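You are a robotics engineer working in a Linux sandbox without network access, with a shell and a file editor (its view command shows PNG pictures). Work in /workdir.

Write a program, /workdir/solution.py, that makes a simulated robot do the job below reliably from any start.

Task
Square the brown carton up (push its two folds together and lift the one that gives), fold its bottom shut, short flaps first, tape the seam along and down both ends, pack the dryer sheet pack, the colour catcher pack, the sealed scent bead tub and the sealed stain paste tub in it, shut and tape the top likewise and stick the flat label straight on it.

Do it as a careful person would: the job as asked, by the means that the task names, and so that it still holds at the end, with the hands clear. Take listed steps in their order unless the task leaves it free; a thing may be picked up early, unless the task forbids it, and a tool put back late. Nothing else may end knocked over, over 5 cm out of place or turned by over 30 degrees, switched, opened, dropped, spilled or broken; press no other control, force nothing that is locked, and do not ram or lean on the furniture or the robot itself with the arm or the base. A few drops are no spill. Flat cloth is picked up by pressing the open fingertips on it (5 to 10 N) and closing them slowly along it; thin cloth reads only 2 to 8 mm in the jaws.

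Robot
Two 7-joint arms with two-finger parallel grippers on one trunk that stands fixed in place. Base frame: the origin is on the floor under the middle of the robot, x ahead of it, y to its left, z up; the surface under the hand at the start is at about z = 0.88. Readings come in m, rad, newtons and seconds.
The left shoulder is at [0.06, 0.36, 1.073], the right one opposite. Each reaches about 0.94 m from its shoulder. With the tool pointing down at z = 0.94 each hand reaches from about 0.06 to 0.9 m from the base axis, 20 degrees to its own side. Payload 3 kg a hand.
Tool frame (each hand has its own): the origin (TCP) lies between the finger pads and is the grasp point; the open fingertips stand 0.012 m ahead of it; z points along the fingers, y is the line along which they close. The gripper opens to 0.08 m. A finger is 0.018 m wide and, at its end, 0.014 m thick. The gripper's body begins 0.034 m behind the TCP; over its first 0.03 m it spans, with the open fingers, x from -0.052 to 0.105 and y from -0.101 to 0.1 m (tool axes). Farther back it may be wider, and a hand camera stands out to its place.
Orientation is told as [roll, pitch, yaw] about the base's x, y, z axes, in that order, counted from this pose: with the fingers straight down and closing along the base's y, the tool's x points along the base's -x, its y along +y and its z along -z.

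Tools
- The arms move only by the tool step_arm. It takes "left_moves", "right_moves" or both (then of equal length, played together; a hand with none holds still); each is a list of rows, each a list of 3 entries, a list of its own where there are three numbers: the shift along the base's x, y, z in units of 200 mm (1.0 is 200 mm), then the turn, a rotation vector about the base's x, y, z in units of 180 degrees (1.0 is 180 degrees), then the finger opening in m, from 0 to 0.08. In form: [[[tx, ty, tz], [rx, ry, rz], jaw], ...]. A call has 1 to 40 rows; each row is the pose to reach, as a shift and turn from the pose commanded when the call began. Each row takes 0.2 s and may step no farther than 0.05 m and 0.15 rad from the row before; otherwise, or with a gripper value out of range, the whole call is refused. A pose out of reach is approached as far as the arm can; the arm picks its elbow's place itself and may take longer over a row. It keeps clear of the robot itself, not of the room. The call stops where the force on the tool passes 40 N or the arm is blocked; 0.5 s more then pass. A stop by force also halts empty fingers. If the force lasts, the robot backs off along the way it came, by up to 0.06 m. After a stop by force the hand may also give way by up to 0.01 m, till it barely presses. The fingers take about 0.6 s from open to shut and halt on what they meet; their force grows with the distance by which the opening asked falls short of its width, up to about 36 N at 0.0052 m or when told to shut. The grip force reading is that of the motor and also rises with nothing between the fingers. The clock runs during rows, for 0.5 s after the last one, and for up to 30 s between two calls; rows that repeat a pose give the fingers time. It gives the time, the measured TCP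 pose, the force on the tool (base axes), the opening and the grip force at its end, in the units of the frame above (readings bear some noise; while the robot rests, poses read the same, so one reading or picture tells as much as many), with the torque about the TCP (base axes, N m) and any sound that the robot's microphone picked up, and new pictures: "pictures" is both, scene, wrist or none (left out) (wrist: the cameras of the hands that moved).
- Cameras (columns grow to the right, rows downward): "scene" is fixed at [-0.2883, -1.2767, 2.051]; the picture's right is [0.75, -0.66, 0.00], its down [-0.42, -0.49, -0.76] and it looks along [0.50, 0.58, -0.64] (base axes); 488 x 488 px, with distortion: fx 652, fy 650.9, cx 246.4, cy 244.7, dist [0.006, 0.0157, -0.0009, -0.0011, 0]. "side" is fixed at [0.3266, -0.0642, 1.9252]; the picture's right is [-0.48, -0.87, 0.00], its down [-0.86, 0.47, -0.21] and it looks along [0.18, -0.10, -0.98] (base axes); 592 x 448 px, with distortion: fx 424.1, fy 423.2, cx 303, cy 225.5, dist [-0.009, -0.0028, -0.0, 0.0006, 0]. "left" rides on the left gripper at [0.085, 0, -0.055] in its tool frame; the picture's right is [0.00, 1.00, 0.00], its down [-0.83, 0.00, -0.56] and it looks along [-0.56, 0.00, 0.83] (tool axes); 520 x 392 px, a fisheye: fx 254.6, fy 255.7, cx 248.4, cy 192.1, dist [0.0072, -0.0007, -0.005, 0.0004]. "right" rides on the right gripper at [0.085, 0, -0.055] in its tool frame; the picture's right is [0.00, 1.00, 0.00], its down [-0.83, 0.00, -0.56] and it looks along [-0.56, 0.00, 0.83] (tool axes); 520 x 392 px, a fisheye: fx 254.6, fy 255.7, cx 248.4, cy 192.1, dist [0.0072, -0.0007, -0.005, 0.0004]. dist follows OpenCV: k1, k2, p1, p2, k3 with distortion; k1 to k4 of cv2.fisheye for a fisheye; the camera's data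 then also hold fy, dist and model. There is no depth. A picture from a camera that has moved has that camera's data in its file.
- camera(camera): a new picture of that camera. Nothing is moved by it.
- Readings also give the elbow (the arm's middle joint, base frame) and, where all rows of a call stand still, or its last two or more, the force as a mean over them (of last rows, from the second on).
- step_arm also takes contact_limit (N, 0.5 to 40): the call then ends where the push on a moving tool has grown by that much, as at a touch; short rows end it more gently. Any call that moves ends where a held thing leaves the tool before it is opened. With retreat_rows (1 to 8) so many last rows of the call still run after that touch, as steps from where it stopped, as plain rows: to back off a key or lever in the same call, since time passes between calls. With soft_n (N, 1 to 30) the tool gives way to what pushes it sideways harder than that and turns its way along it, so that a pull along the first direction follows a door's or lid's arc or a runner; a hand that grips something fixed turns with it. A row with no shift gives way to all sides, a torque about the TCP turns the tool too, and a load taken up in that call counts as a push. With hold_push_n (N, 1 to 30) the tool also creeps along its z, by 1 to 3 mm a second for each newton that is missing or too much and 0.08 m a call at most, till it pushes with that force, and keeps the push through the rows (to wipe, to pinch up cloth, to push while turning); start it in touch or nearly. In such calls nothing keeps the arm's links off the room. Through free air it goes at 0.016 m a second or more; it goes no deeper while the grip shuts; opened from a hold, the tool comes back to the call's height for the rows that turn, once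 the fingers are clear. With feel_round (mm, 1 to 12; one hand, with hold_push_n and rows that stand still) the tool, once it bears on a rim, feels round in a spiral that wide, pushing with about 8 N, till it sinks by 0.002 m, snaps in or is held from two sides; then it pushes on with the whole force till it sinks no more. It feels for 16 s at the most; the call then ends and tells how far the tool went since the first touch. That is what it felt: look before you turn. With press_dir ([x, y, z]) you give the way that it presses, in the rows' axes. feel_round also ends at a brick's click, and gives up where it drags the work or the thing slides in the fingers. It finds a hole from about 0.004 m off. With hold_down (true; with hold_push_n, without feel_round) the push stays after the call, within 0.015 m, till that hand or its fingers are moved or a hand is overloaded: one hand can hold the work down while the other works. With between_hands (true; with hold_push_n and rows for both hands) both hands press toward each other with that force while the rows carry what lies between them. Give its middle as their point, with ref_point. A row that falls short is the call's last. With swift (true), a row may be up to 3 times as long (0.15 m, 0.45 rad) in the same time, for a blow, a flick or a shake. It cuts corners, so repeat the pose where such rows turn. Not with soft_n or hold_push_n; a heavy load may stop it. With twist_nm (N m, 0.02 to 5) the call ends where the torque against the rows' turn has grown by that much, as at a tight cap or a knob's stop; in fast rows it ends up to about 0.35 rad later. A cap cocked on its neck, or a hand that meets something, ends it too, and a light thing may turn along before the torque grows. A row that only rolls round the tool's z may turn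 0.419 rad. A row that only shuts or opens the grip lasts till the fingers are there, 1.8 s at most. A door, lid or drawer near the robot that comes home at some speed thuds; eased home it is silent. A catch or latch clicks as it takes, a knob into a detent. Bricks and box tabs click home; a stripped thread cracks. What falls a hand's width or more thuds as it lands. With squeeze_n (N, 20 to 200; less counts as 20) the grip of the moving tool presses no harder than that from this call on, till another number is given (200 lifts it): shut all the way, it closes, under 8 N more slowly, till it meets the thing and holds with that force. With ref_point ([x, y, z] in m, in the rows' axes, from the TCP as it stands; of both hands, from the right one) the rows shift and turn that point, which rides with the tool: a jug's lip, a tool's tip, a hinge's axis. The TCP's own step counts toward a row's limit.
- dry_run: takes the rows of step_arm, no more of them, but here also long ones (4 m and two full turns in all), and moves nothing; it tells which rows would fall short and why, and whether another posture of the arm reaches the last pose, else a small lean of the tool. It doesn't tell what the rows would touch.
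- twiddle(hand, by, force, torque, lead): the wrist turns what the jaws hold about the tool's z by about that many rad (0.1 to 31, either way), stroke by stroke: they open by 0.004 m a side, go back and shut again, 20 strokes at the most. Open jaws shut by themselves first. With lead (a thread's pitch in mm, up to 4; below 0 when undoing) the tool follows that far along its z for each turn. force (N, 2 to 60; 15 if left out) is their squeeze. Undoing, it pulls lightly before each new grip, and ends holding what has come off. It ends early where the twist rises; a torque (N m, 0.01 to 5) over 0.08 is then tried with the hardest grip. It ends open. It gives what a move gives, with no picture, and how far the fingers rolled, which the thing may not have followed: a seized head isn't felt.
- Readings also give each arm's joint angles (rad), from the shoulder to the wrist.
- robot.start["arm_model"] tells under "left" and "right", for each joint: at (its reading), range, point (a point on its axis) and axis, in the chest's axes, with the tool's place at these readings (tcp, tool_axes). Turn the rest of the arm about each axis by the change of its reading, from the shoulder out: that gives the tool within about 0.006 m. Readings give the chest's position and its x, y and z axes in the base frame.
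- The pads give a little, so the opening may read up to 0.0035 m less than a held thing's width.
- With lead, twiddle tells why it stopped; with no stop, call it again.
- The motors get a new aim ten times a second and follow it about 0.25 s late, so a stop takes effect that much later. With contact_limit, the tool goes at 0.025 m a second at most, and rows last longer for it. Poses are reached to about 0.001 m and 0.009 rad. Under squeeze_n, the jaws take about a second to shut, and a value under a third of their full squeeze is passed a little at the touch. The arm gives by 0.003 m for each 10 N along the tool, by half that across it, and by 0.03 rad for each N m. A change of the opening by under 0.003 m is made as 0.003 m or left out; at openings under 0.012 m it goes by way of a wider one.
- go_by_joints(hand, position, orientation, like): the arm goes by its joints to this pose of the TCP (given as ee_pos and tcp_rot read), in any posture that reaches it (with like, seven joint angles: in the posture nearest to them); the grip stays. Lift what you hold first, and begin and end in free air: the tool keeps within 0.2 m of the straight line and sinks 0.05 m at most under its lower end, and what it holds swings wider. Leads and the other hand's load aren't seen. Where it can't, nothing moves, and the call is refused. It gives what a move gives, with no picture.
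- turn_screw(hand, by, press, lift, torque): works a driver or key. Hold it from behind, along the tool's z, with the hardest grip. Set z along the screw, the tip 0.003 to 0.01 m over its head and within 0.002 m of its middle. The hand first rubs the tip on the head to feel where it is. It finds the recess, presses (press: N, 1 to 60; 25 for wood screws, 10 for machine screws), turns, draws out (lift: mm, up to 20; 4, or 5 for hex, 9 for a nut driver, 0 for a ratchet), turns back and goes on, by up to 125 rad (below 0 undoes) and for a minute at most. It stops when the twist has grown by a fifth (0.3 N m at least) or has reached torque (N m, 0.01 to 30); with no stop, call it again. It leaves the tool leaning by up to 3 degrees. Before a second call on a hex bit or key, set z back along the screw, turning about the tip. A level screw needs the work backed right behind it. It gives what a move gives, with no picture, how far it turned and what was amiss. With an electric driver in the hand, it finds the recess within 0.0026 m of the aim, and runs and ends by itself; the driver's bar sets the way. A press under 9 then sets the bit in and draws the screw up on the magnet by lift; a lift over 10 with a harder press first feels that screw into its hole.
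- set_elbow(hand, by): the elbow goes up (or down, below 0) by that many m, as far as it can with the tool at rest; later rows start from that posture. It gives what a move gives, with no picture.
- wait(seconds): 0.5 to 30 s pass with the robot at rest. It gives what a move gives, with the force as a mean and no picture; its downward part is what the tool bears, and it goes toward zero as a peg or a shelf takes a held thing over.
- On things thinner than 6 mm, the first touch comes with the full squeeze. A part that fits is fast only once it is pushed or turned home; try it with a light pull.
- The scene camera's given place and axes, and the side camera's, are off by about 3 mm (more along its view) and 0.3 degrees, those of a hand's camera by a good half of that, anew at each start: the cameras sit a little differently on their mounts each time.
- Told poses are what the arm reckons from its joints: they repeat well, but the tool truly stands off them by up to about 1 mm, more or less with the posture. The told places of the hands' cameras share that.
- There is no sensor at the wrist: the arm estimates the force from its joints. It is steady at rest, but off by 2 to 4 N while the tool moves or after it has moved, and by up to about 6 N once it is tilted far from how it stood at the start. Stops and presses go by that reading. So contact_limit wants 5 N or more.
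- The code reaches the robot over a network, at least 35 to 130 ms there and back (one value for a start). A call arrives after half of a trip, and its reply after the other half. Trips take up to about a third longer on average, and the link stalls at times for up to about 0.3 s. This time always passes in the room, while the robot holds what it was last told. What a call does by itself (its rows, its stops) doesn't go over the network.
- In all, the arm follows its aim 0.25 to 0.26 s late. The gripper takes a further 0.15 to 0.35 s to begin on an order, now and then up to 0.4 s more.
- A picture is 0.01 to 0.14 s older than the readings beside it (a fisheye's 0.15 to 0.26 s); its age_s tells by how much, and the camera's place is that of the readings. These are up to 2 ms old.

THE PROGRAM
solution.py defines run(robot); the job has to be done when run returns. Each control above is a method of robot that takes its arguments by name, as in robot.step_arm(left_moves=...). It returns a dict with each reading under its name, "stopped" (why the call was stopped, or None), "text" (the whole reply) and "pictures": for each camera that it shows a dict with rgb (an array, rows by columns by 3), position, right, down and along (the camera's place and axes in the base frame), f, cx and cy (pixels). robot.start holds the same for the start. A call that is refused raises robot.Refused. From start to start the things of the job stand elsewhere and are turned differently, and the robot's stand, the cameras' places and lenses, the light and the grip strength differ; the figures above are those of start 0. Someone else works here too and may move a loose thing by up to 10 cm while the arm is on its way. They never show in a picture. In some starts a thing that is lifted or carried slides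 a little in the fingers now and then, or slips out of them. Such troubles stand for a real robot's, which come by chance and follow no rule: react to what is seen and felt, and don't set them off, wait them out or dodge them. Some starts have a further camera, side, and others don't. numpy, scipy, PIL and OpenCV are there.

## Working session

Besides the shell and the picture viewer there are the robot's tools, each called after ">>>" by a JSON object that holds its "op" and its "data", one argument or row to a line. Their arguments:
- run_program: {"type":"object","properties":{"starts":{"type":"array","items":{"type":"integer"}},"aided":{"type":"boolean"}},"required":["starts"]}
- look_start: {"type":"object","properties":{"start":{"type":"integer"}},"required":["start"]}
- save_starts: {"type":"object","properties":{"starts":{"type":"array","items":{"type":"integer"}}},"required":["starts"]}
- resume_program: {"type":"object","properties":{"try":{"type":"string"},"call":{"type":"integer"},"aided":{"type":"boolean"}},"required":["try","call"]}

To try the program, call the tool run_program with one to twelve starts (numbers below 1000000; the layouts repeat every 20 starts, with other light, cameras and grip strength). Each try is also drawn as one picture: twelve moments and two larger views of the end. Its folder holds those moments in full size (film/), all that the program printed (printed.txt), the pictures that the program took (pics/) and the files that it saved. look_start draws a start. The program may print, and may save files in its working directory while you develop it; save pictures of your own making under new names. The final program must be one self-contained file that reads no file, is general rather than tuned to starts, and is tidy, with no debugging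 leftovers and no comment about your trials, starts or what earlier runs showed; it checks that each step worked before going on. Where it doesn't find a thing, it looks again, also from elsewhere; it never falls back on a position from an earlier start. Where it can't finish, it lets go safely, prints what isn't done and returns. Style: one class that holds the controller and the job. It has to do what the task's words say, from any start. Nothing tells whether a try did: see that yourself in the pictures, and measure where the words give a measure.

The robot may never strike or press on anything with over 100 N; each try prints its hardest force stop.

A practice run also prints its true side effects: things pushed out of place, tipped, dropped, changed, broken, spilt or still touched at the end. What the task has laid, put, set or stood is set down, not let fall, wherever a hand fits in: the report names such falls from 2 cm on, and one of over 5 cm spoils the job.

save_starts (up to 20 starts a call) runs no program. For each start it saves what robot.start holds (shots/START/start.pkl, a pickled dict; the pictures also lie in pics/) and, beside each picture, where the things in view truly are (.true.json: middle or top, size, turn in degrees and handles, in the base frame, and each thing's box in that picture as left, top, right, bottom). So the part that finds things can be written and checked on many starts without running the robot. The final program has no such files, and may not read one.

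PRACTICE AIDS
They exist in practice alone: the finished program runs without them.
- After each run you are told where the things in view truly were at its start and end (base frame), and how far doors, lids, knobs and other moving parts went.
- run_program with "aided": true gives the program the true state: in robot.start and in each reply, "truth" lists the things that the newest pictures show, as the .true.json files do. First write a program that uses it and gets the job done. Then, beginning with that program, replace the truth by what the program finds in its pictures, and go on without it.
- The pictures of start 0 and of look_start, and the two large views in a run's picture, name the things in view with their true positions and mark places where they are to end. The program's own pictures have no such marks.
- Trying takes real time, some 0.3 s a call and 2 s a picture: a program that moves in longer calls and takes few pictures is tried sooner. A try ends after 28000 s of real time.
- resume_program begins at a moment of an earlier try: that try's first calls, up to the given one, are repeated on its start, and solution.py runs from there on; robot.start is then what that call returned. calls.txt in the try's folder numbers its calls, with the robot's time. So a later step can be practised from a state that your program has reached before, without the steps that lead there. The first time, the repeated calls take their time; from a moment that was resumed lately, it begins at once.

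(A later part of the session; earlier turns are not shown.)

View /workdir/v/m.png

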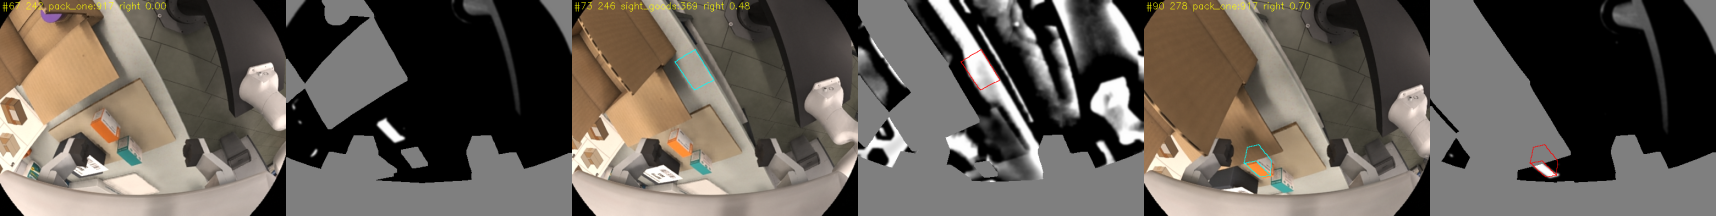

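```bash
cd /workdir && ls && cat dev/job.py | sed -n 1,420p
```

```text
ak.py
dev
ed.py
fv.py
kin.py
mk.py
mock.py
mont.py
ortho.py
pics
runs
shots
showtruth.py
slips.py
solution.py
start0
tsum.py
tv.py
v
walls.py
"""Squares a flat carton up, shuts and tapes its bottom, packs it, shuts and tapes its top and labels it.

Things are found by fitting their outlines to the colours that the two hand cameras see.
Lengths are in metres and angles in degrees. A pose is (position, tool axes, jaw opening).
"""
import cv2
import numpy as np
from scipy.spatial.transform import Rotation as Rot

X, Y, Z = np.eye(3)
DOWN = np.diag([-1.0, 1.0, -1.0])
SIDE = {"left": 1.0, "right": -1.0}
BOTH = tuple(SIDE)

# A place and a posture for each arm in which all its joints have room.
HOME = {"left": ((0.48, 0.12, 1.26), (-1.05, -0.78, 0.84, 2.24, 1.57, 1.9, 1.3)),
        "right": ((0.48, -0.56, 1.26), (-0.3, 0.1, -0.55, 1.64, 0.88, 2.2, 0.92))}

# The points of the hand that bear on the card, in tool axes.
TIP_EDGE = np.array([-0.009, 0.0, 0.012])
HEEL = np.array([-0.052, 0.0, -0.055])

TABLE, BOARD_TOP, FEEDER_TOP, GUN_LEVEL, CARRY_LEVEL = 0.88, 0.892, 0.967, 0.921, 1.08
BOARD, FEEDER, LABEL = (0.34, 0.22), (0.118, 0.12), (0.114, 0.091)
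LABEL_ACROSS = 0.043    # from the seam to the middle of the label

# The carton's frame lies amid its walls, with y along the seam. Flaps are listed as far, left, near, right,
# each with its angle inward from upright.
LENGTH, WIDTH, HEIGHT, CARD, FLAP, SHORT_HINGE = 0.21, 0.185, 0.091, 0.0035, 0.094, 0.041
FLAPS = {"spread": (0, -74, 0, -74), "open": (0, 0, 0, 0), "half folded": (10, 55, 20, 55),
         "ajar": (50, 85, 50, 85), "shut": (90, 90, 90, 90)}

# The tape gun's frame lies at the place where its handle is held, with x toward the roller.
ROLLER = np.array([0.186, -0.034, 0.0])
HANDLE = 0.022

GOODS = {"stain paste tub": (0.053, 0.053, 0.04), "scent bead tub": (0.049, 0.049, 0.048),
         "colour catcher pack": (0.032, 0.07, 0.046), "dryer sheet pack": (0.036, 0.075, 0.05)}
SLOTS = dict(zip(GOODS, ((-0.037, -0.036), (-0.037, 0.038), (0.036, -0.03), (0.036, 0.03))))

# Hue, hue tolerance and least saturation, in the plane of log(red / green) and log(green / blue).
COLOURS = {"card": (58, 24, 0.245), "tape": (62, 16, 0.66), "red": (0, 22, 0.45),
           **dict(zip(GOODS, ((148, 25, 0.17), (-64, 25, 0.25), (48, 16, 0.62), (180, 16, 0.3))))}
GOOD_MATCH, DIM_MATCH = 0.42, 0.25      # in the open, and inside the carton


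def vec(*values):
    return np.array(values, float)


def unit(v):
    return v / np.linalg.norm(v)


def cos(degrees):
    return np.cos(np.radians(degrees))


def sin(degrees):
    return np.sin(np.radians(degrees))


def turn(axis, degrees):
    return Rot.from_rotvec(axis * np.radians(degrees)).as_matrix()


def tool(z, x):
    """Tool axes with the fingers along z and the camera toward x."""
    z = unit(z)
    x = unit(x - z * np.dot(x, z))
    return np.column_stack([x, np.cross(z, x), z])


def rectangle(middle, yaw, size):
    return middle + np.array([[1, -1], [1, 1], [-1, 1], [-1, -1]]) * size[:2] / 2 @ turn(Z, yaw).T[:2]


def disc(middle, diameter):
    angles = np.arange(0, 360, 15)
    return middle + diameter / 2 * np.column_stack([cos(angles), sin(angles), 0 * angles])


def strip(start, end, half):
    return np.array([start - half, start + half, end + half, end - half])


def skirt(top, height):
    ahead = np.roll(top, -1, 0)
    return np.stack([top, ahead, ahead - height * Z, top - height * Z], 1)


def block(middle, yaw, size):
    """The faces of a box, given by the middle of its top."""
    top = rectangle(middle, yaw, size)
    return np.array([top, top - size[2] * Z, *skirt(top, size[2])])


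def carton_faces(shear, below, flaps):
    """The carton in its own frame, reaching `below` under its walls; the last four faces are the flaps."""
    walls, leaves = list(block(SHORT_HINGE * Z, 0, (WIDTH, LENGTH, SHORT_HINGE + HEIGHT / 2 + below))), []
    for out, angle in zip((X, Y, -X, -Y), flaps):
        depth, span, top = (WIDTH, LENGTH, HEIGHT / 2) if out[0] else (LENGTH, WIDTH, SHORT_HINGE)
        hinge, side = (depth + CARD) / 2 * out + top * Z, np.cross(Z, out)
        walls.append(strip(hinge, hinge - (top + HEIGHT / 2 + below) * Z, span / 2 * side) + CARD / 2 * out)
        edge = hinge + FLAP * (cos(angle) * Z - sin(angle) * out)
        leaves.append(strip(hinge, edge, (span / 2 - 0.002) * side) + CARD / 2 * abs(sin(angle)) * Z)
    return np.array(walls + leaves) @ np.array([[cos(shear), sin(shear), 0], Y, Z])


def hand_boxes(jaw):
    """Fingertips, knuckles, body, heel and camera in tool axes: the middle of each one's front, and its size."""
    fingers = [(vec(0, side * (jaw + size[1]) / 2, front), size) for side in (1, -1)
               for front, size in ((0.012, (0.018, 0.014, 0.022)), (-0.01, (0.024, 0.027, 0.024)))]
    return fingers + [(vec(0, 0, -0.034), (0.06, 0.204, 0.06)), (vec(-0.026, 0, -0.034), (0.052, 0.042, 0.04)),
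                      (vec(0.055, 0, -0.047), (0.1, 0.044, 0.04))]


def around(place, reach, step, yaws=(0,)):
    offsets = np.arange(-reach, reach + step / 2, step)
    return [place] + [place + vec(x, y, yaw) for x in offsets for y in offsets for yaw in yaws]


def outlines(faces):
    faces = np.asarray(faces)[:, :, None]
    steps = np.linspace(0, 1, 10, endpoint=False)[:, None]
    return (faces + steps * (np.roll(faces, -1, 1) - faces)).reshape(len(faces), -1, 3)


def project(view, points):
    x, y, z = ((points - view["position"]) @ view[axis] for axis in ("right", "down", "along"))
    radius = np.hypot(x, y) + 1e-12
    angle = np.minimum(np.arctan2(radius, z), 1.5)
    scale = angle * np.polyval([*view["dist"][::-1], 1], angle ** 2) / radius
    return np.stack([view["f"] * scale * x + view["cx"], view["fy"] * scale * y + view["cy"]], -1)


def paint(view, layers):
    """Draws layers of (weight, faces), each over those before it."""
    canvas = np.zeros(view["rgb"].shape[:2], np.float32)
    for weight, faces in layers:
        for outline in np.round(16 * project(view, outlines(faces))).astype(np.int32):
            cv2.fillPoly(canvas, [outline], weight, shift=4)
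    return canvas


def chroma(rgb):
    return -np.diff(np.log(rgb + 2.0), axis=-1)


def colour_cast(rgb):
    """The tint that the grey and white things of a picture share."""
    pixels = cv2.blur(rgb, (5, 5))[::4, ::4].reshape(-1, 3)
    tints, cast = chroma(pixels[(pixels.min(1) > 40) & (pixels.max(1) < 240)]), np.zeros(2)
    for reach in (0.3, 0.15, 0.1, 0.1, 0.1):
        cast = np.median(tints[np.linalg.norm(tints - cast, axis=1) < reach], 0)
    return cast


def evidence(view, colour):
    """For each pixel, from 1 (it has that colour) through 0 (hidden or too dark to tell) to -1."""
    if colour.startswith("not "):
        return -evidence(view, colour[4:])
    if colour.startswith("patchy "):
        patch = cv2.getStructuringElement(cv2.MORPH_ELLIPSE, (31, 31))
        return cv2.morphologyEx(evidence(view, colour[7:]), cv2.MORPH_CLOSE, patch) * view["clear"]
    smooth = cv2.GaussianBlur(view["rgb"].astype(np.float32), (0, 0), 0.6)
    light = smooth.max(2)
    if colour == "dark":
        seen = np.clip((1 - light / (cv2.GaussianBlur(light, (0, 0), 9) + 1)) / 0.2, -1, 1)
    elif colour == "bright":
        unprinted = cv2.morphologyEx(light, cv2.MORPH_CLOSE, np.ones((7, 7)))
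        seen = np.clip((unprinted / (cv2.GaussianBlur(unprinted, (0, 0), 20) + 1) - 1.06) / 0.1, -1, 1)
    else:
        hue, spread, least = COLOURS[colour]
        tints = chroma(smooth) - view["cast"]
        along, across = tints @ vec(cos(hue), sin(hue)), tints @ vec(-sin(hue), cos(hue))
        margin = np.minimum(along - least, along * sin(spread) / cos(spread) - np.abs(across))
        seen = np.clip(margin / 0.05, -1, 1) * np.clip((light - 12) / 20, 0, 1)
    return (cv2.GaussianBlur(seen, (0, 0), 1.5) * view["clear"]).astype(np.float32)


def fit(views, colour, shape, guesses, steps):
    """Finds the values with which shape(*values) covers the colour best, and how well its outline matches."""
    maps = [(view, evidence(view, colour)) for view in views]

    def score(values):
        layers = shape(*values)
        return sum(np.vdot(paint(view, layers), seen) for view, seen in maps)

    best = vec(*max(guesses, key=score))
    top = score(best)
    moves = np.diag(steps)[np.nonzero(steps)]
    moves = np.vstack([moves, moves[0] + moves[1], moves[0] - moves[1]])
    for scale in 0.5 ** np.arange(6):
        before = None
        while top != before:
            before = top
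            for move in scale * np.vstack([moves, -moves]):
                tried = score(best + move)
                if tried > top:
                    best, top = best + move, tried
    inside, outside, band = [], [], np.ones((13, 13), np.uint8)
    for view, seen in maps:
        drawn = (paint(view, shape(*best)) == 1).astype(np.uint8)
        inside.extend(seen[(drawn > cv2.erode(drawn, band)) & (seen != 0)])
        outside.extend(seen[(drawn < cv2.dilate(drawn, band)) & (seen != 0)])
    inside, outside = (sum(pixels) / (len(pixels) + 30) for pixels in (inside, outside))
    return best, (inside - outside) / 2 if inside > 0.1 else 0.0


class Packer:
    """The controller and the job. A step that goes wrong raises RuntimeError."""

    GUN_HOLD = turn(Y, -16.5) @ DOWN

    def __init__(self, robot):
        self.robot = robot
        self.now = robot.start
        self.aim = {hand: self.measured(hand) for hand in BOTH}
        self.jaw = {hand: 0.08 for hand in BOTH}
        self.cast, self.mount = {}, {}
        self.places = {}                            # x, y and yaw of each thing as last seen
        self.lying = dict.fromkeys(GOODS, False)    # which of the goods were last seen on their side
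        self.handled = set()                        # the things that a hand has gone for
        self.spot = vec(0.5, -0.22, TABLE + 0.06)   # the work place; until it is known, where to look first
        self.centre, self.yaw, self.shear, self.flaps, self.below = None, 0.0, 0.0, FLAPS["open"], FLAP
        self.held = {}                              # what each hand carries
        self.way_back, self.gun_way = [], []        # the poses that put that back, and those for the tape gun

    # ---- moving

    def measured(self, hand):
        return (vec(*self.now[hand + "_ee_pos"]),
                Rot.from_euler("xyz", self.now[hand + "_tcp_rot"]).as_matrix() @ DOWN)

    def play(self, rows, **options):
        """Plays rows of poses. Returns False at a touch that contact_limit asked for; any other stop raises."""
        for first in range(0, len(next(iter(rows.values()))), 40):
            part = {hand: path[first:first + 40] for hand, path in rows.items()}
            moves = {}
            for hand, path in part.items():
                p0, R0 = self.aim[hand]
                moves[hand + "_moves"] = [[((p - p0) / 0.2).tolist(),
                                           (Rot.from_matrix(R @ R0.T).as_rotvec() / np.pi).tolist(), float(jaw)]
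                                          for p, R, jaw in path]
            self.now = self.robot.step_arm(**moves, **options)
            short, stopped = "out of reach" in self.now["text"], self.now["stopped"]
            for hand, path in part.items():
                p, R, self.jaw[hand] = path[-1]
                self.aim[hand] = self.measured(hand) if short or stopped or "hold_push_n" in options else (p, R)
            if stopped and "contact_limit" in options:
                return False
            if stopped:
                raise RuntimeError(stopped)
            if short and any(np.linalg.norm(path[-1][0] - self.aim[hand][0]) > 0.02 for hand, path in part.items()):
                raise RuntimeError("a pose is out of reach")
        return True

    def go(self, left=None, right=None, speed=0.2, spin=0.65, hold=0, **options):
        """Moves each hand straight to a pose or through a list of them; what a pose leaves out stays as it is."""
        ways = {}
        for hand, way in zip(BOTH, (left, right)):
            if way is not None:
                ways[hand] = [(*self.aim[hand], self.jaw[hand])]
                for pose in [way] if isinstance(way, tuple) else way:
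                    pose += (None,) * (3 - len(pose))
                    ways[hand].append(tuple(old if new is None else new for new, old in zip(pose, ways[hand][-1])))
        rows = {hand: [] for hand in ways}
        for k in range(1, max(map(len, ways.values()))):
            legs = {hand: (way[min(k - 1, len(way) - 1)], way[min(k, len(way) - 1)]) for hand, way in ways.items()}
            turns = {hand: Rot.from_matrix(b[1] @ a[1].T).as_rotvec() for hand, (a, b) in legs.items()}
            seconds = max(max(np.linalg.norm(b[0] - a[0]) / speed, np.linalg.norm(turns[hand]) / spin)
                          for hand, (a, b) in legs.items())
            count = max(1, int(np.ceil(seconds / 0.2 - 1e-6)))
            for hand, (a, b) in legs.items():
                rows[hand] += [(a[0] + t * (b[0] - a[0]), Rot.from_rotvec(t * turns[hand]).as_matrix() @ a[1], b[2])
                               for t in np.arange(1, count + 1) / count]
        return self.play({hand: path + path[-1:] * hold for hand, path in rows.items()}, **options)

    def move(self, hand, *poses, **options):
        return self.go(**{hand: list(poses)}, **options)

    def both(self, pairs, **options):
        return self.go(*map(list, zip(*pairs)), **options)

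    def swing(self, hand, p, R, like):
        self.now = self.robot.go_by_joints(hand=hand, position=p.tolist(), like=list(like),
                                           orientation=Rot.from_matrix(R @ DOWN.T).as_euler("xyz").tolist())
        self.aim[hand] = self.measured(hand)
        if self.now["stopped"]:
            raise RuntimeError(self.now["stopped"])

    def rest_pose(self, hand):
        """Clear of the work place, with the camera on it."""
        s = SIDE[hand]
        return self.spot + vec(-0.02, s * 0.26, 0.32), turn(X, s * 28) @ tool(-s * Y, Z), 0.08

    def stand_back(self):
        self.go(*map(self.rest_pose, BOTH))

    def relax(self):
        """Stands back by way of the home postures, so that the joints do not drift toward their limits."""
        for hand, (place, joints) in HOME.items():
            self.swing(hand, vec(*place), self.rest_pose(hand)[1], joints)
        self.stand_back()

    # ---- looking

    def picture(self, hand):
        """A picture from that hand's camera, taken since the last move."""
        pictures = self.now.setdefault("pictures", {})
        if hand not in pictures:
            pictures.update(self.robot.camera(camera=hand)["pictures"])
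        return pictures[hand]

    def calibrate(self, hand):
        """Measures a camera's colour cast and, by where it sees the finger pads, how it sits on its mount."""
        picture = self.picture(hand)
        (p, R), sight = self.measured(hand), turn(Y, -55)
        middle = self.now[hand + "_gripper_width"] / 2 + 0.0048
        pads = np.vstack([block(vec(0, side * middle, 0.011), 0, (0.016, 0.0097, 0.0162)) for side in (1, -1)])
        shift, match = fit([dict(picture, clear=1)], "dark", lambda *by: [(1, p + (pads - sight @ by) @ R.T)],
                           around(np.zeros(3), 0.002, 0.002), (0.002, 0.002, 0.004))
        self.mount[hand] = sight @ shift if match > 0.35 and np.linalg.norm(shift) < 0.01 else np.zeros(3)
        self.cast[hand] = colour_cast(picture["rgb"])

    def look(self, hands, screens=()):
        """New views; what lies behind the camera's own hand or behind a screen counts as hidden."""
        views = []
        for hand in hands:
            p, R = self.measured(hand)
            view = dict(self.picture(hand), cast=self.cast[hand])
            view["position"] = view["position"] + R @ self.mount[hand]
            own = [block(middle, 0, size) for middle, size in hand_boxes(self.now[hand + "_gripper_width"])[:-1]]
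            hidden = paint(view, [(1, p + np.vstack(own) @ R.T)] + [(1, [screen]) for screen in screens])
            views.append(dict(view, clear=cv2.dilate(hidden, np.ones((7, 7))) == 0))
        return views

    def seek(self, name, hands, sighted):
        """Calls sighted() from where the hands are and then from elsewhere, until it says yes."""
        for shift in (None, vec(-0.03, 0, 0.06), vec(0, 0.05, 0.03), vec(0, -0.1, 0)):
            if shift is not None:
                self.go(**{hand: (self.aim[hand][0] + shift,) for hand in hands})
            if sighted():
                return
        raise RuntimeError(f"the {name} is not to be seen")

    def sight(self, name, views, reach=0.12):
        """Finds a thing within reach of its last place and notes where it is. Returns the match, or 0 if unseen."""
        colour, step, yaws = {"flat carton": ("card", 0.06, (0,)), "tape gun": ("red", 0.02, (0, -20, 20)),
                              "label": ("not dark", 0.008, (0,))}.get(name, (name, 0.02, (0, -45, 45, 90)))
        is_round = name in GOODS and self.size(name)[0] == self.size(name)[1]
        if self.lying.get(name):
            colour = "bright" if name.endswith("pack") else "patchy " + name
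        place, match = fit(views, colour, lambda *at: self.layers(name, *at),
                           around(self.places[name], reach, step, (0,) if is_round else yaws),
                           (step / 3, step / 3, 0 if is_round else 5))
        if match < (DIM_MATCH if name in GOODS and name not in self.unpacked() else GOOD_MATCH):
            return 0.0
        self.places[name] = vec(*place[:2], 0 if is_round else (place[2] + 90) % 180 - 90)
        return match

    def find(self, name, *hands, reach=0.12):
        self.seek(name, hands, lambda: self.sight(name, self.look(hands, self.obstacles(name)), reach))
        return self.frame(name, *self.places[name])

    def sight_goods(self, name, hands, reach=0.12):
        """Finds one of the goods; if it was handled or is not seen standing, it is also looked for on its side."""
        views, last = self.look(hands, self.obstacles(name)), self.places[name]
        seen = [(0.0, self.lying[name], last)]
        for lying in (False, True):
            if name in self.handled or not seen[-1][0]:
                self.lying[name], self.places[name] = lying, last
                seen.append((self.sight(name, views, reach), lying, self.places[name]))
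        match, self.lying[name], self.places[name] = max(seen, key=lambda entry: entry[0])
        return match

    def find_goods(self, name, *hands, reach=0.12):
        self.seek(name, hands, lambda: self.sight_goods(name, hands, reach))

    def size(self, name):
        return GOODS[name][::-1] if self.lying[name] else GOODS[name]

    def frame(self, name, x, y, yaw):
        """The origin and axes of a thing at that place; the origin of goods is the middle of their top."""
        levels = {"flat carton": TABLE, "tape gun": GUN_LEVEL, "label": FEEDER_TOP}
        return vec(x, y, levels.get(name) or self.floor(x, y) + self.size(name)[2]), turn(Z, yaw)

    def layers(self, name, x, y, yaw):
        origin, axes = self.frame(name, x, y, yaw)
        if name == "flat carton":
            return [(1, [rectangle(origin + 2.5 * CARD * Z, yaw, (HEIGHT + 2 * FLAP - CARD, LENGTH + WIDTH - CARD))])]
        if name == "tape gun":
            return [(1, block(origin + axes @ vec(-0.042, 0, 0.0145), yaw, (0.128, 0.02, 0.0225))),
                    (1, [disc(origin + axes @ vec(0.082, 0.0265, 0.0245), 0.0705)])]
        if name == "label":
            return [(1, [rectangle(origin, yaw, LABEL)]), (0, [rectangle(origin, yaw, vec(*LABEL) - 0.02)])]
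        width, length, height = self.size(name)
        if self.lying[name] and name.endswith("tub"):
            return [(1, origin - height / 2 * Z + skirt(disc(width / 2 * Z, height), width) @ turn(axes[:, 1], 90).T)]
        top = disc(origin, width) if width == length else rectangle(origin, yaw, (width, length))
        return [(0 if self.lying[name] else 0.5, skirt(top, height)), (1, [top])]

    def sight_carton(self, states, hands):
        """Finds the standing carton; says whether its flaps are in one of those states."""
        def shape(x, y, yaw, shear, *flaps):
            return [(1, vec(x, y, level) + carton_faces(shear, self.below, flaps) @ turn(Z, yaw).T)]

        level = TABLE + self.below + HEIGHT / 2
        places = around(vec(*self.centre[:2], self.yaw), 0.04 * (len(hands) - 1), 0.04, (0, -20, 20))
        values, match = fit(self.look(hands), "card", shape,
                            [(*place, 0, *FLAPS[state]) for place in places for state in states],
                            (0.008, 0.008, 4) + ((0,) * 5 if states == ("shut",) else (2, 4, 4, 4, 4)))
        flaps = np.minimum(values[4:], 90)
        if match < 0.5 or not any(np.all(np.abs(flaps - FLAPS[state]) < (25, 45, 25, 45)) for state in states):
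            return False
        self.centre, (self.yaw, self.shear), self.flaps = vec(*values[:2], level), values[2:4], flaps
        return True

    def find_carton(self, *states):
```

```bash
cd /workdir && sed -n 420,760p dev/job.py
```

```text
    def find_carton(self, *states):
        self.seek(" or ".join(states) + " carton", BOTH, lambda: self.sight_carton(states, BOTH))

    def sight_lying(self):
        """Finds the carton on its side; says whether it is square."""
        def shape(x, y, yaw, shear):
            faces = carton_faces(shear, FLAP, FLAPS["open"]) @ (turn(Z, yaw) @ turn(Y, -90)).T
            return [(1, vec(x, y, TABLE + CARD + WIDTH / 2 * cos(shear)) + faces)]

        guesses = [(*place, 0) for place in around(vec(*self.spot[:2], 0), 0.1, 0.05)]
        (x, y, yaw, shear), match = fit(self.look(BOTH), "card", shape, guesses, (0.008, 0.008, 4, 4))
        self.centre = vec(x, y, TABLE + CARD + WIDTH / 2)
        return match > 0.5 and abs(shear) < 20 and abs(yaw) < 20

    # ---- picking, putting back and dragging

    def pick(self, hand, name, grasp, stages, squeeze):
        """Closes in on a thing in ever slower stages, seeing at each that it is still there, and grips it.

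        A grasp is the tool's place and axes in the thing's frame, and the width between the fingers.
        Returns the pose of the grip.
        """
        (offset, R, width), aimed = grasp, self.places[name]
        self.handled.add(name)

        def pose(back):
            origin, axes = self.frame(name, *aimed)
            return origin + axes @ (offset - back * R[:, 2]), axes @ R, min(0.08, width + 0.022)

        for back in stages:
            self.move(hand, pose(back), speed=back + 0.005)
            seen = self.sight(name, self.look([hand], self.obstacles(name)))
            if not seen or np.any(np.abs(self.places[name] - aimed) > (0.008, 0.008, 8)):
                raise RuntimeError(f"the {name} has moved")
            if back == stages[0]:
                aimed = self.places[name]
        grip = pose(0)
        self.move(hand, grip, hold=1, contact_limit=9)
        if np.linalg.norm(self.measured(hand)[0] - grip[0]) > 0.005:
            raise RuntimeError(f"the fingers do not get round the {name}")
        self.move(hand, (None, None, 0.0), hold=2, squeeze_n=squeeze)
        if abs(self.now[hand + "_gripper_width"] - width + 0.001) > (0.016 if name in GOODS else 0.004):
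            raise RuntimeError(f"the {name} is not in the grip")
        self.held[hand], self.way_back = name, [(grip[0] + 0.2 * Z, grip[1]), grip]
        return grip

    def release(self, hand, jaw):
        del self.held[hand]
        self.move(hand, (None, None, min(0.08, jaw)), hold=2)

    def put_back(self, hand):
        *way, (p, R, jaw) = self.way_back
        self.move(hand, *way, (p + 0.02 * Z, R))
        self.move(hand, (p,), speed=0.025, hold=1)
        self.release(hand, jaw)
        self.move(hand, (p + 0.2 * Z,))

    def drag(self, hand, top, R, goal, jaw):
        """Presses the fingertips on top of a thing and drags it to the goal, turning it straight."""
        self.move(hand, (top + 0.14 * Z, R, jaw), (top + 0.03 * Z,))
        self.move(hand, (top,), contact_limit=8)
        self.move(hand, (vec(*goal[:2], self.aim[hand][0][2]), DOWN), speed=0.05, spin=0.3, hold_push_n=8)
        self.move(hand, (vec(*goal[:2], top[2] + 0.09),))
        self.aim[hand] = self.measured(hand)

    # ---- squaring the carton up

    def survey(self):
        """Finds the work place, which is the free stretch of the table beside the label feeder."""
        self.stand_back()
        self.places["flat carton"] = vec(*self.spot[:2], 0)
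        middle, _ = self.find("flat carton", *BOTH, reach=0.24)
        self.go(left=(middle + vec(-0.03, 0.36, 0.27), DOWN))
        self.places["label"] = vec(middle[0] + 0.12, middle[1] + 0.36, 0)
        label, _ = self.find("label", "left")
        self.spot = vec(label[0] - 0.14, label[1] - 0.34, TABLE)

    def drag_flat(self):
        """Drags the flat carton until its folds point at the two hands. Returns its middle."""
        goal = self.spot - 0.025 * X
        for _ in range(4):
            self.go((self.spot + vec(-0.05, 0.23, 0.28), DOWN, 0.08), (self.spot + vec(-0.05, -0.15, 0.28), DOWN, 0.08))
            middle, axes = self.find("flat carton", *BOTH)
            if np.linalg.norm(middle - goal) < 0.008 and abs(self.places["flat carton"][2]) < 1.5:
                return middle
            self.drag("right", middle + 0.01 * Z, axes @ DOWN, goal, 0.08)
        raise RuntimeError("the flat carton does not come to the work place")

    @staticmethod
    def raised_fold(corner, angle):
        """The right fold, with the left one at `corner` and the walls opened by `angle`."""
        return corner + vec(0, -LENGTH - WIDTH * cos(angle), CARD + WIDTH * sin(angle))

    @staticmethod
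    def stop_pose(corner, angle):
        """The left hand as a stop for the left fold, leaning away as the wall rises."""
        tilt = np.interp(angle, (36, 50, 60), (-8, 20, 24))
        R = turn(X, -tilt) @ tool(-Z, Y)
        height = 0.002 + 0.012 * cos(tilt) + 0.009 * abs(sin(tilt))

        def wall(z):
            return CARD * sin(angle) - max(0.0, z - CARD * (1 + cos(angle))) * cos(angle) / sin(angle)

        stop = max(wall(height + p[2]) - p[1] for p in (R @ TIP_EDGE, R @ vec(-0.009, 0, 0.007), R @ HEEL))
        return corner + vec(0, stop, height), R, 0.05

    def push_pose(self, corner, angle):
        """The right hand's upright fingers pushing the right fold and lifting it."""
        R = turn(X, -2) @ tool(-Z, Y)
        edge = self.raised_fold(corner, angle) - CARD * vec(0, sin(angle), cos(angle))
        return edge - np.interp(angle, (14, 36), (0.0045, 0.008)) * Z - R @ vec(0.009, 0, 0.012), R, 0.05

    def fork_pose(self, corner, angle):
        """The right hand's open jaws astride the right fold."""
        pitch = np.interp(angle, (10, 60, 90), (74, 72, 68))
        R = turn(X, 90 - pitch) @ DOWN
        held = min(angle, 90)
        below = 0.05 * cos(pitch) - CARD * (1 + cos(held))
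        inward = 0.05 * sin(pitch) - CARD * sin(held) + below * cos(max(held, pitch)) / sin(max(held, pitch))
        hover = np.interp(angle, (30, 75, 95), (0.002, 0.001, -0.005))
        jaw = np.interp(angle, (90, 130), (0.05, 0.08))
        return self.raised_fold(corner, angle) + vec(0, inward, CARD + hover) - R @ vec(0, jaw / 2, 0.012), R, jaw

    def square_up(self):
        """Pushes the folds together and lifts the right one, on past square, so that the card springs back to it."""
        fold = self.drag_flat() + (LENGTH + WIDTH) / 2 * Y
        push, fork = self.push_pose, self.fork_pose

        def poses(lifter, angle, press=None, up=0.0):
            corner = fold + vec(0, -np.interp(angle, (7, 14, 20, 36, 45), (0, 0.006, 0.025, 0.12, 0.14)), up)
            if press is None:
                press = np.interp(angle, (7, 14, 20, 40, 80), (0.021, 0.019, 0.01, 0.005, 0.003))
            return self.stop_pose(corner - press / 2 * Y, angle), lifter(corner + press / 2 * Y, angle)

        self.both([poses(push, 2, -0.016, 0.12), poses(push, 2, -0.016, 0.02)])
        self.both([poses(push, 2, -0.016), poses(push, 2), poses(push, 7), poses(push, 14)], speed=0.03)
        self.both([poses(push, angle) for angle in (20, 28, 36)], speed=0.06, hold=5)
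        self.both([poses(push, *at) for at in ((28, 0.003), (20, 0.002), (14, 0.001), (8, 0), (6, -0.016))], speed=0.06)
        self.go(right=[poses(push, 6, -0.016, 0.07)[1], poses(fork, 5, -0.016, 0.07)[1], poses(fork, 5, -0.016, 0.02)[1]])
        self.both([poses(fork, *at) for at in ((5, -0.016), (5, 0.005), (10, 0.012), (14, 0.012))], speed=0.03)
        for angles in ((20, 28, 36, 40), (45, 50, 60, 70), (80, 90, 95, 100)):
            self.both([poses(fork, angle) for angle in angles], speed=0.06)
        p, rest = self.aim["left"][0], self.rest_pose("left")
        self.go(left=[(p + vec(0, 0.012, 0.03),), (p + vec(0, 0.05, 0.2),), (rest[0], DOWN), rest])
        self.go(right=[poses(fork, angle)[1] for angle in range(105, 131, 5)], speed=0.06)
        self.now = self.robot.wait(seconds=25)
        self.go(right=[poses(fork, angle)[1] for angle in range(125, 89, -5)], speed=0.06)
        self.go(right=poses(fork, 90, -0.02, 0.025)[1], speed=0.04)
        wall = fold + vec(0, -0.14 - LENGTH - CARD, 0.09)
        self.go(right=[(wall + vec(0, -0.06, 0.14), DOWN), (wall + vec(0, -0.055, 0.07), turn(X, -25) @ tool(Y, Z), 0.06)])
        self.go(right=[(wall - 0.045 * Y,), (wall + 0.055 * Y,), (wall + 0.02 * Y,)], speed=0.06)
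        self.stand_back()
        self.seek("squared carton", BOTH, self.sight_lying)

    # ---- turning and shifting the carton

    def within_reach(self):
        return self.spot - np.clip(self.spot[0] - 0.53, 0.0, 0.035) * X

    @staticmethod
    def squeeze_poses(axis, roll, tilt, gap):
        """The left fingertip as a pivot on one end wall, and the right one's two as the drive on the other."""
        pivot = turn(Z, 12) @ turn(X, 30) @ tool(-Y, Z)
        drive = turn(Y, roll) @ turn(X, -tilt) @ tool(Y, Z)
        half = (LENGTH / 2 + CARD + gap) * Y
        return ((axis + half - pivot @ vec(0.009, 0.014, 0.012), pivot, 0.0),
                (axis - half - 0.009 * abs(sin(tilt)) * Y - drive @ vec(0, 0, 0.012), drive, 0.07))

    def roll_over(self, middle, half, grip, goal, rolls, tilts, lift):
        """Lifts the carton between the hands, rolls it about y and sets it down at the goal.

        `half` is its half size in x and z and `grip` the place of the hands from its middle, both before the roll.
        """
        def squeeze(share, gap, up):
            angle = share * (rolls[1] - rolls[0])
            at = middle + share * (goal - middle)
            at[2] = TABLE + up + half[0] * abs(sin(angle)) + half[1] * abs(cos(angle))
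            return self.squeeze_poses(at + turn(Y, angle) @ grip, rolls[0] + angle, np.interp(share, (0, 1), tilts), gap)

        self.go(right=(vec(middle[0] - 0.02, middle[1] - 0.2, TABLE + 0.3), DOWN))
        self.both([squeeze(0, 0.04, 0.12), squeeze(0, 0.025, 0.06)])
        self.both([squeeze(0, 0.02, 0)], speed=0.08)
        self.both([squeeze(0, -0.005, 0)], speed=0.03, hold=2)
        self.both([squeeze(0, -0.005, lift)], speed=0.04)
        self.both([squeeze(share, -0.005, lift) for share in np.linspace(0, 1, 19)[1:]], speed=0.12, spin=0.5)
        self.both([squeeze(1, -0.005, 0), squeeze(1, 0.01, 0)], speed=0.03)
        self.both([squeeze(1, 0.03, 0.03), squeeze(1, 0.05, 0.15)])
        self.centre, self.yaw = goal, 0.0
        self.stand_back()
        self.relax()

    def stand_up(self):
        """Stands the carton on its top flaps, so that its bottom is up."""
        self.seek("squared carton", BOTH, self.sight_lying)
        self.roll_over(self.centre, (HEIGHT / 2 + FLAP, WIDTH / 2 + CARD), 0.028 * Z, self.within_reach(),
                       rolls=(-90, 0), tilts=(0, 0), lift=0.012)
        self.find_carton("open")

    def turn_upright(self):
        self.below = FLAP
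        self.find_carton("shut")
        half = (HEIGHT + FLAP + CARD / 2) / 2
        middle = vec(*self.centre[:2], TABLE + half)
        self.roll_over(middle, (WIDTH / 2 + CARD, half), self.centre - middle - 0.024 * Z, self.within_reach(),
                       rolls=(-180, 0), tilts=(-10, 14), lift=0.03)
        self.below = CARD / 2
        self.find_carton("open")

    def slide(self, goal, yaw):
        """Presses on the lid and slides the carton to a place and a yaw, in small circles that ease the turning."""
        def pose(centre, heading, up):
            return centre + (HEIGHT / 2 + CARD / 2 + 0.012 + up) * Z, turn(Z, heading) @ tool(-Z, -Y), 0.08

        above = self.spot + vec(0, -0.13, 0.32), DOWN
        self.find_carton("ajar", "shut")
        for _ in range(3):
            shift, by = vec(*(goal - self.centre)[:2], 0), 1.03 * (yaw - self.yaw)
            rounds = max(1, round(abs(by) / 20))
            self.go(right=[above, pose(self.centre, self.yaw, 0.08)])
            self.go(right=pose(self.centre, self.yaw, 0.006), speed=0.05)
            self.go(right=pose(self.centre, self.yaw, -0.005), speed=0.012)
            self.go(right=[pose(self.centre + t * shift + 0.015 * (turn(Z, 360 * rounds * t) @ Y - Y), self.yaw + t * by, -0.005)
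                           for t in np.linspace(0, 1, 10 * rounds + 1)[1:]], speed=0.1)
            self.go(right=pose(self.centre + shift, self.yaw + by, 0.08), speed=0.06)
            self.go(right=[above, self.rest_pose("right")])
            self.centre += shift
            self.yaw = yaw = (yaw + 90) % 180 - 90
            self.relax()
            self.find_carton("ajar", "shut")
            if np.linalg.norm((goal - self.centre)[:2]) < 0.02 and abs(yaw - self.yaw) < 7:
                return
        raise RuntimeError("the carton does not follow the hand")

    # ---- folding

    def at_carton(self, p, R, jaw=0.08):
        return self.centre + turn(Z, self.yaw) @ p, turn(Z, self.yaw) @ R, jaw

    def short_pose(self, hand, angle, away=0.0, jaw=0.08, up=0.0):
        """The lower finger on a short flap, with the near long flap between the jaws."""
        s, lever = SIDE[hand], 0.032
        point = vec(-0.034, s * (LENGTH / 2 + CARD / 2 - lever * sin(angle) + CARD / 2 * cos(angle) + away),
                    SHORT_HINGE + lever * cos(angle) + CARD / 2 * sin(angle) + up)
        R = turn(Y, 35) @ turn(X, s * 18 * angle / 92) @ tool(-s * Y, Z)
        return self.at_carton(point - R @ (TIP_EDGE - s * (jaw / 2 + 0.014) * Y), R, jaw)

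    def far_pose(self, angle, up=0.0):
        """The right hand's fingertips on the far long flap."""
        lever = 0.072
        point = vec(WIDTH / 2 + CARD / 2 - lever * sin(angle) + CARD / 2 * cos(angle), -0.02,
                    HEIGHT / 2 + lever * cos(angle) + CARD / 2 * sin(angle) + up)
        R = turn(Y, np.interp(angle, (10, 80), (-10, 25))) @ DOWN
        return self.at_carton(point - R @ vec(0.009, 0, 0.012) + 0.018 * max(0.0, sin(angle - 65)) * Z, R)

    def near_pose(self, angle, up=0.0, out=0.0):
        """The left hand's finger on the near long flap."""
        lever, jaw = 0.076, 0.035
        point = vec(-(WIDTH / 2 + CARD / 2 - lever * sin(angle) + CARD / 2 * cos(angle)), LENGTH / 2 - 0.02 + out,
                    HEIGHT / 2 + lever * cos(angle) + CARD / 2 * sin(angle) + up)
        R = turn(X, 25) @ tool(-Y, Z)
        return self.at_carton(point - R @ TIP_EDGE + jaw / 2 * X, R, jaw)

    def fold_flaps(self):
        """Folds both short flaps, then the long ones over them, which spring back to ajar and keep them down."""
        short = self.short_pose
        self.find_carton("open", "half folded")
        self.both([[short(hand, 0, away, up=up) for hand in BOTH] for away, up in ((0.06, 0.08), (0.03, 0))])
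        self.both([[short(hand, angle) for hand in BOTH] for angle in (0, 15, 30, 45)], speed=0.03)
        self.yaw += 1.2 * self.shear    # the fingers drag the walls square, so that the flaps fit between them
        self.both([[short(hand, angle) for hand in BOTH] for angle in (60, 70, 80, 90, 97)], speed=0.03)
        self.both([[short(hand, 97, jaw=jaw) for hand in BOTH] for jaw in np.linspace(0.076, 0.028, 13)])
        self.go(right=[short("right", 97, away, 0.028, 0.006) for away in (0, 0.06)], speed=0.05)
        self.go(right=[(self.aim["right"][0] + vec(0, -0.01, 0.15),), self.far_pose(-10, 0.06), self.far_pose(-10)])
        self.go(right=[self.far_pose(angle) for angle in (*range(0, 90, 10), 92)], speed=0.05)
        self.go(left=[short("left", 97, away, 0.06, 0.006) for away in (0, 0.06)], speed=0.05)
        self.go(left=[self.near_pose(10, out=0.05), self.near_pose(10)])
        self.go(left=[self.near_pose(angle) for angle in (*range(20, 91, 10), 94)], speed=0.05)
        self.go(self.near_pose(90, 0.08), self.far_pose(90, 0.08), speed=0.1)
        self.stand_back()
        self.find_carton("ajar", "shut")

    def spread_pose(self, hand, angle, lever=0.07, up=0.0, under=False):
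        """The fingertips on or under a short flap that leans outward by `angle`."""
        s = SIDE[hand]
        R = turn(X, s * 52) @ tool(-s * Y, Z)
        point = vec(0, s * (LENGTH / 2 + lever * sin(angle)), SHORT_HINGE + lever * cos(angle) + up)
        return self.at_carton(point - R @ (TIP_EDGE + under * (0.018 + CARD) * X), R)

    def spread_flaps(self):
        """Bends the short top flaps outward, so that a hand has room to set the goods down inside."""
        def poses(angles, **options):
            return [[self.spread_pose(hand, angle, **options) for hand in BOTH] for angle in angles]

        self.find_carton("open")
        self.both(poses([-25], up=0.06) + poses([-25]))
        self.centre[1] = self.spot[1] - 0.025       # the empty carton follows the hands, away from the goods
        self.both(poses((-10, 0, 15, 30, 45, *range(60, 121, 10))), speed=0.05)
        self.now = self.robot.wait(seconds=10)
        self.both(poses((100, 80, 60, 40)), speed=0.08)
        self.both(poses([40], up=0.08))
        self.stand_back()
        self.find_carton("spread")

    def raise_flaps(self):
        def poses(angles, lever=0.072, up=0.0):
            return [[self.spread_pose(hand, angle, lever, up, under=True) for hand in BOTH] for angle in angles]

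        self.find_carton("spread")
        self.both(poses([90], 0.105, 0.17) + poses([90], 0.105))
        self.both(poses((*range(90, 29, -10), 15, 0, -10, -18)), speed=0.04)
        self.now = self.robot.wait(seconds=5)
        self.both(poses((0, 20, 40)), speed=0.06)
        self.both(poses([40], up=0.1))
        self.stand_back()
        self.relax()
        self.find_carton("open")

    # ---- taping

    def on_lid(self, across, along, up):
        return self.centre + turn(Z, self.yaw) @ vec(across, along, HEIGHT / 2 + CARD / 2 + up)

    def gun_pose(self, along, up, lean):
        """The right hand's pose with the gun's roller on the line of the seam."""
        axes = turn(Z, self.yaw) @ turn(X, -lean) @ np.column_stack([-Z, -Y, -X])
        return self.on_lid(0, along, up) - axes @ ROLLER, axes @ self.GUN_HOLD

    def hold_pose(self, up):
        """The left hand with one fingertip on each long flap."""
        R = turn(Z, 5) @ turn(X, 44) @ tool(-Y, Z)
        return self.on_lid(0, 0.035, up) - R @ TIP_EDGE, R, 0.08

    def take_gun(self):
        self.places.setdefault("tape gun", vec(self.spot[0], self.spot[1] - 0.36, 0))
        self.go(right=(self.spot + vec(-0.02, -0.35, 0.26), turn(Y, 10) @ DOWN))
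        origin, axes = self.find("tape gun", "right")
        self.go(right=(origin + 0.13 * Z, axes @ self.GUN_HOLD))
        p, _, _ = self.pick("right", "tape gun", (np.zeros(3), self.GUN_HOLD, HANDLE), (0.085, 0.04), squeeze=200)
        self.gun_way = self.gun_way or self.way_back
        self.way_back = list(self.gun_way)
        self.go(right=(p + 0.04 * Z,), speed=0.04)
```

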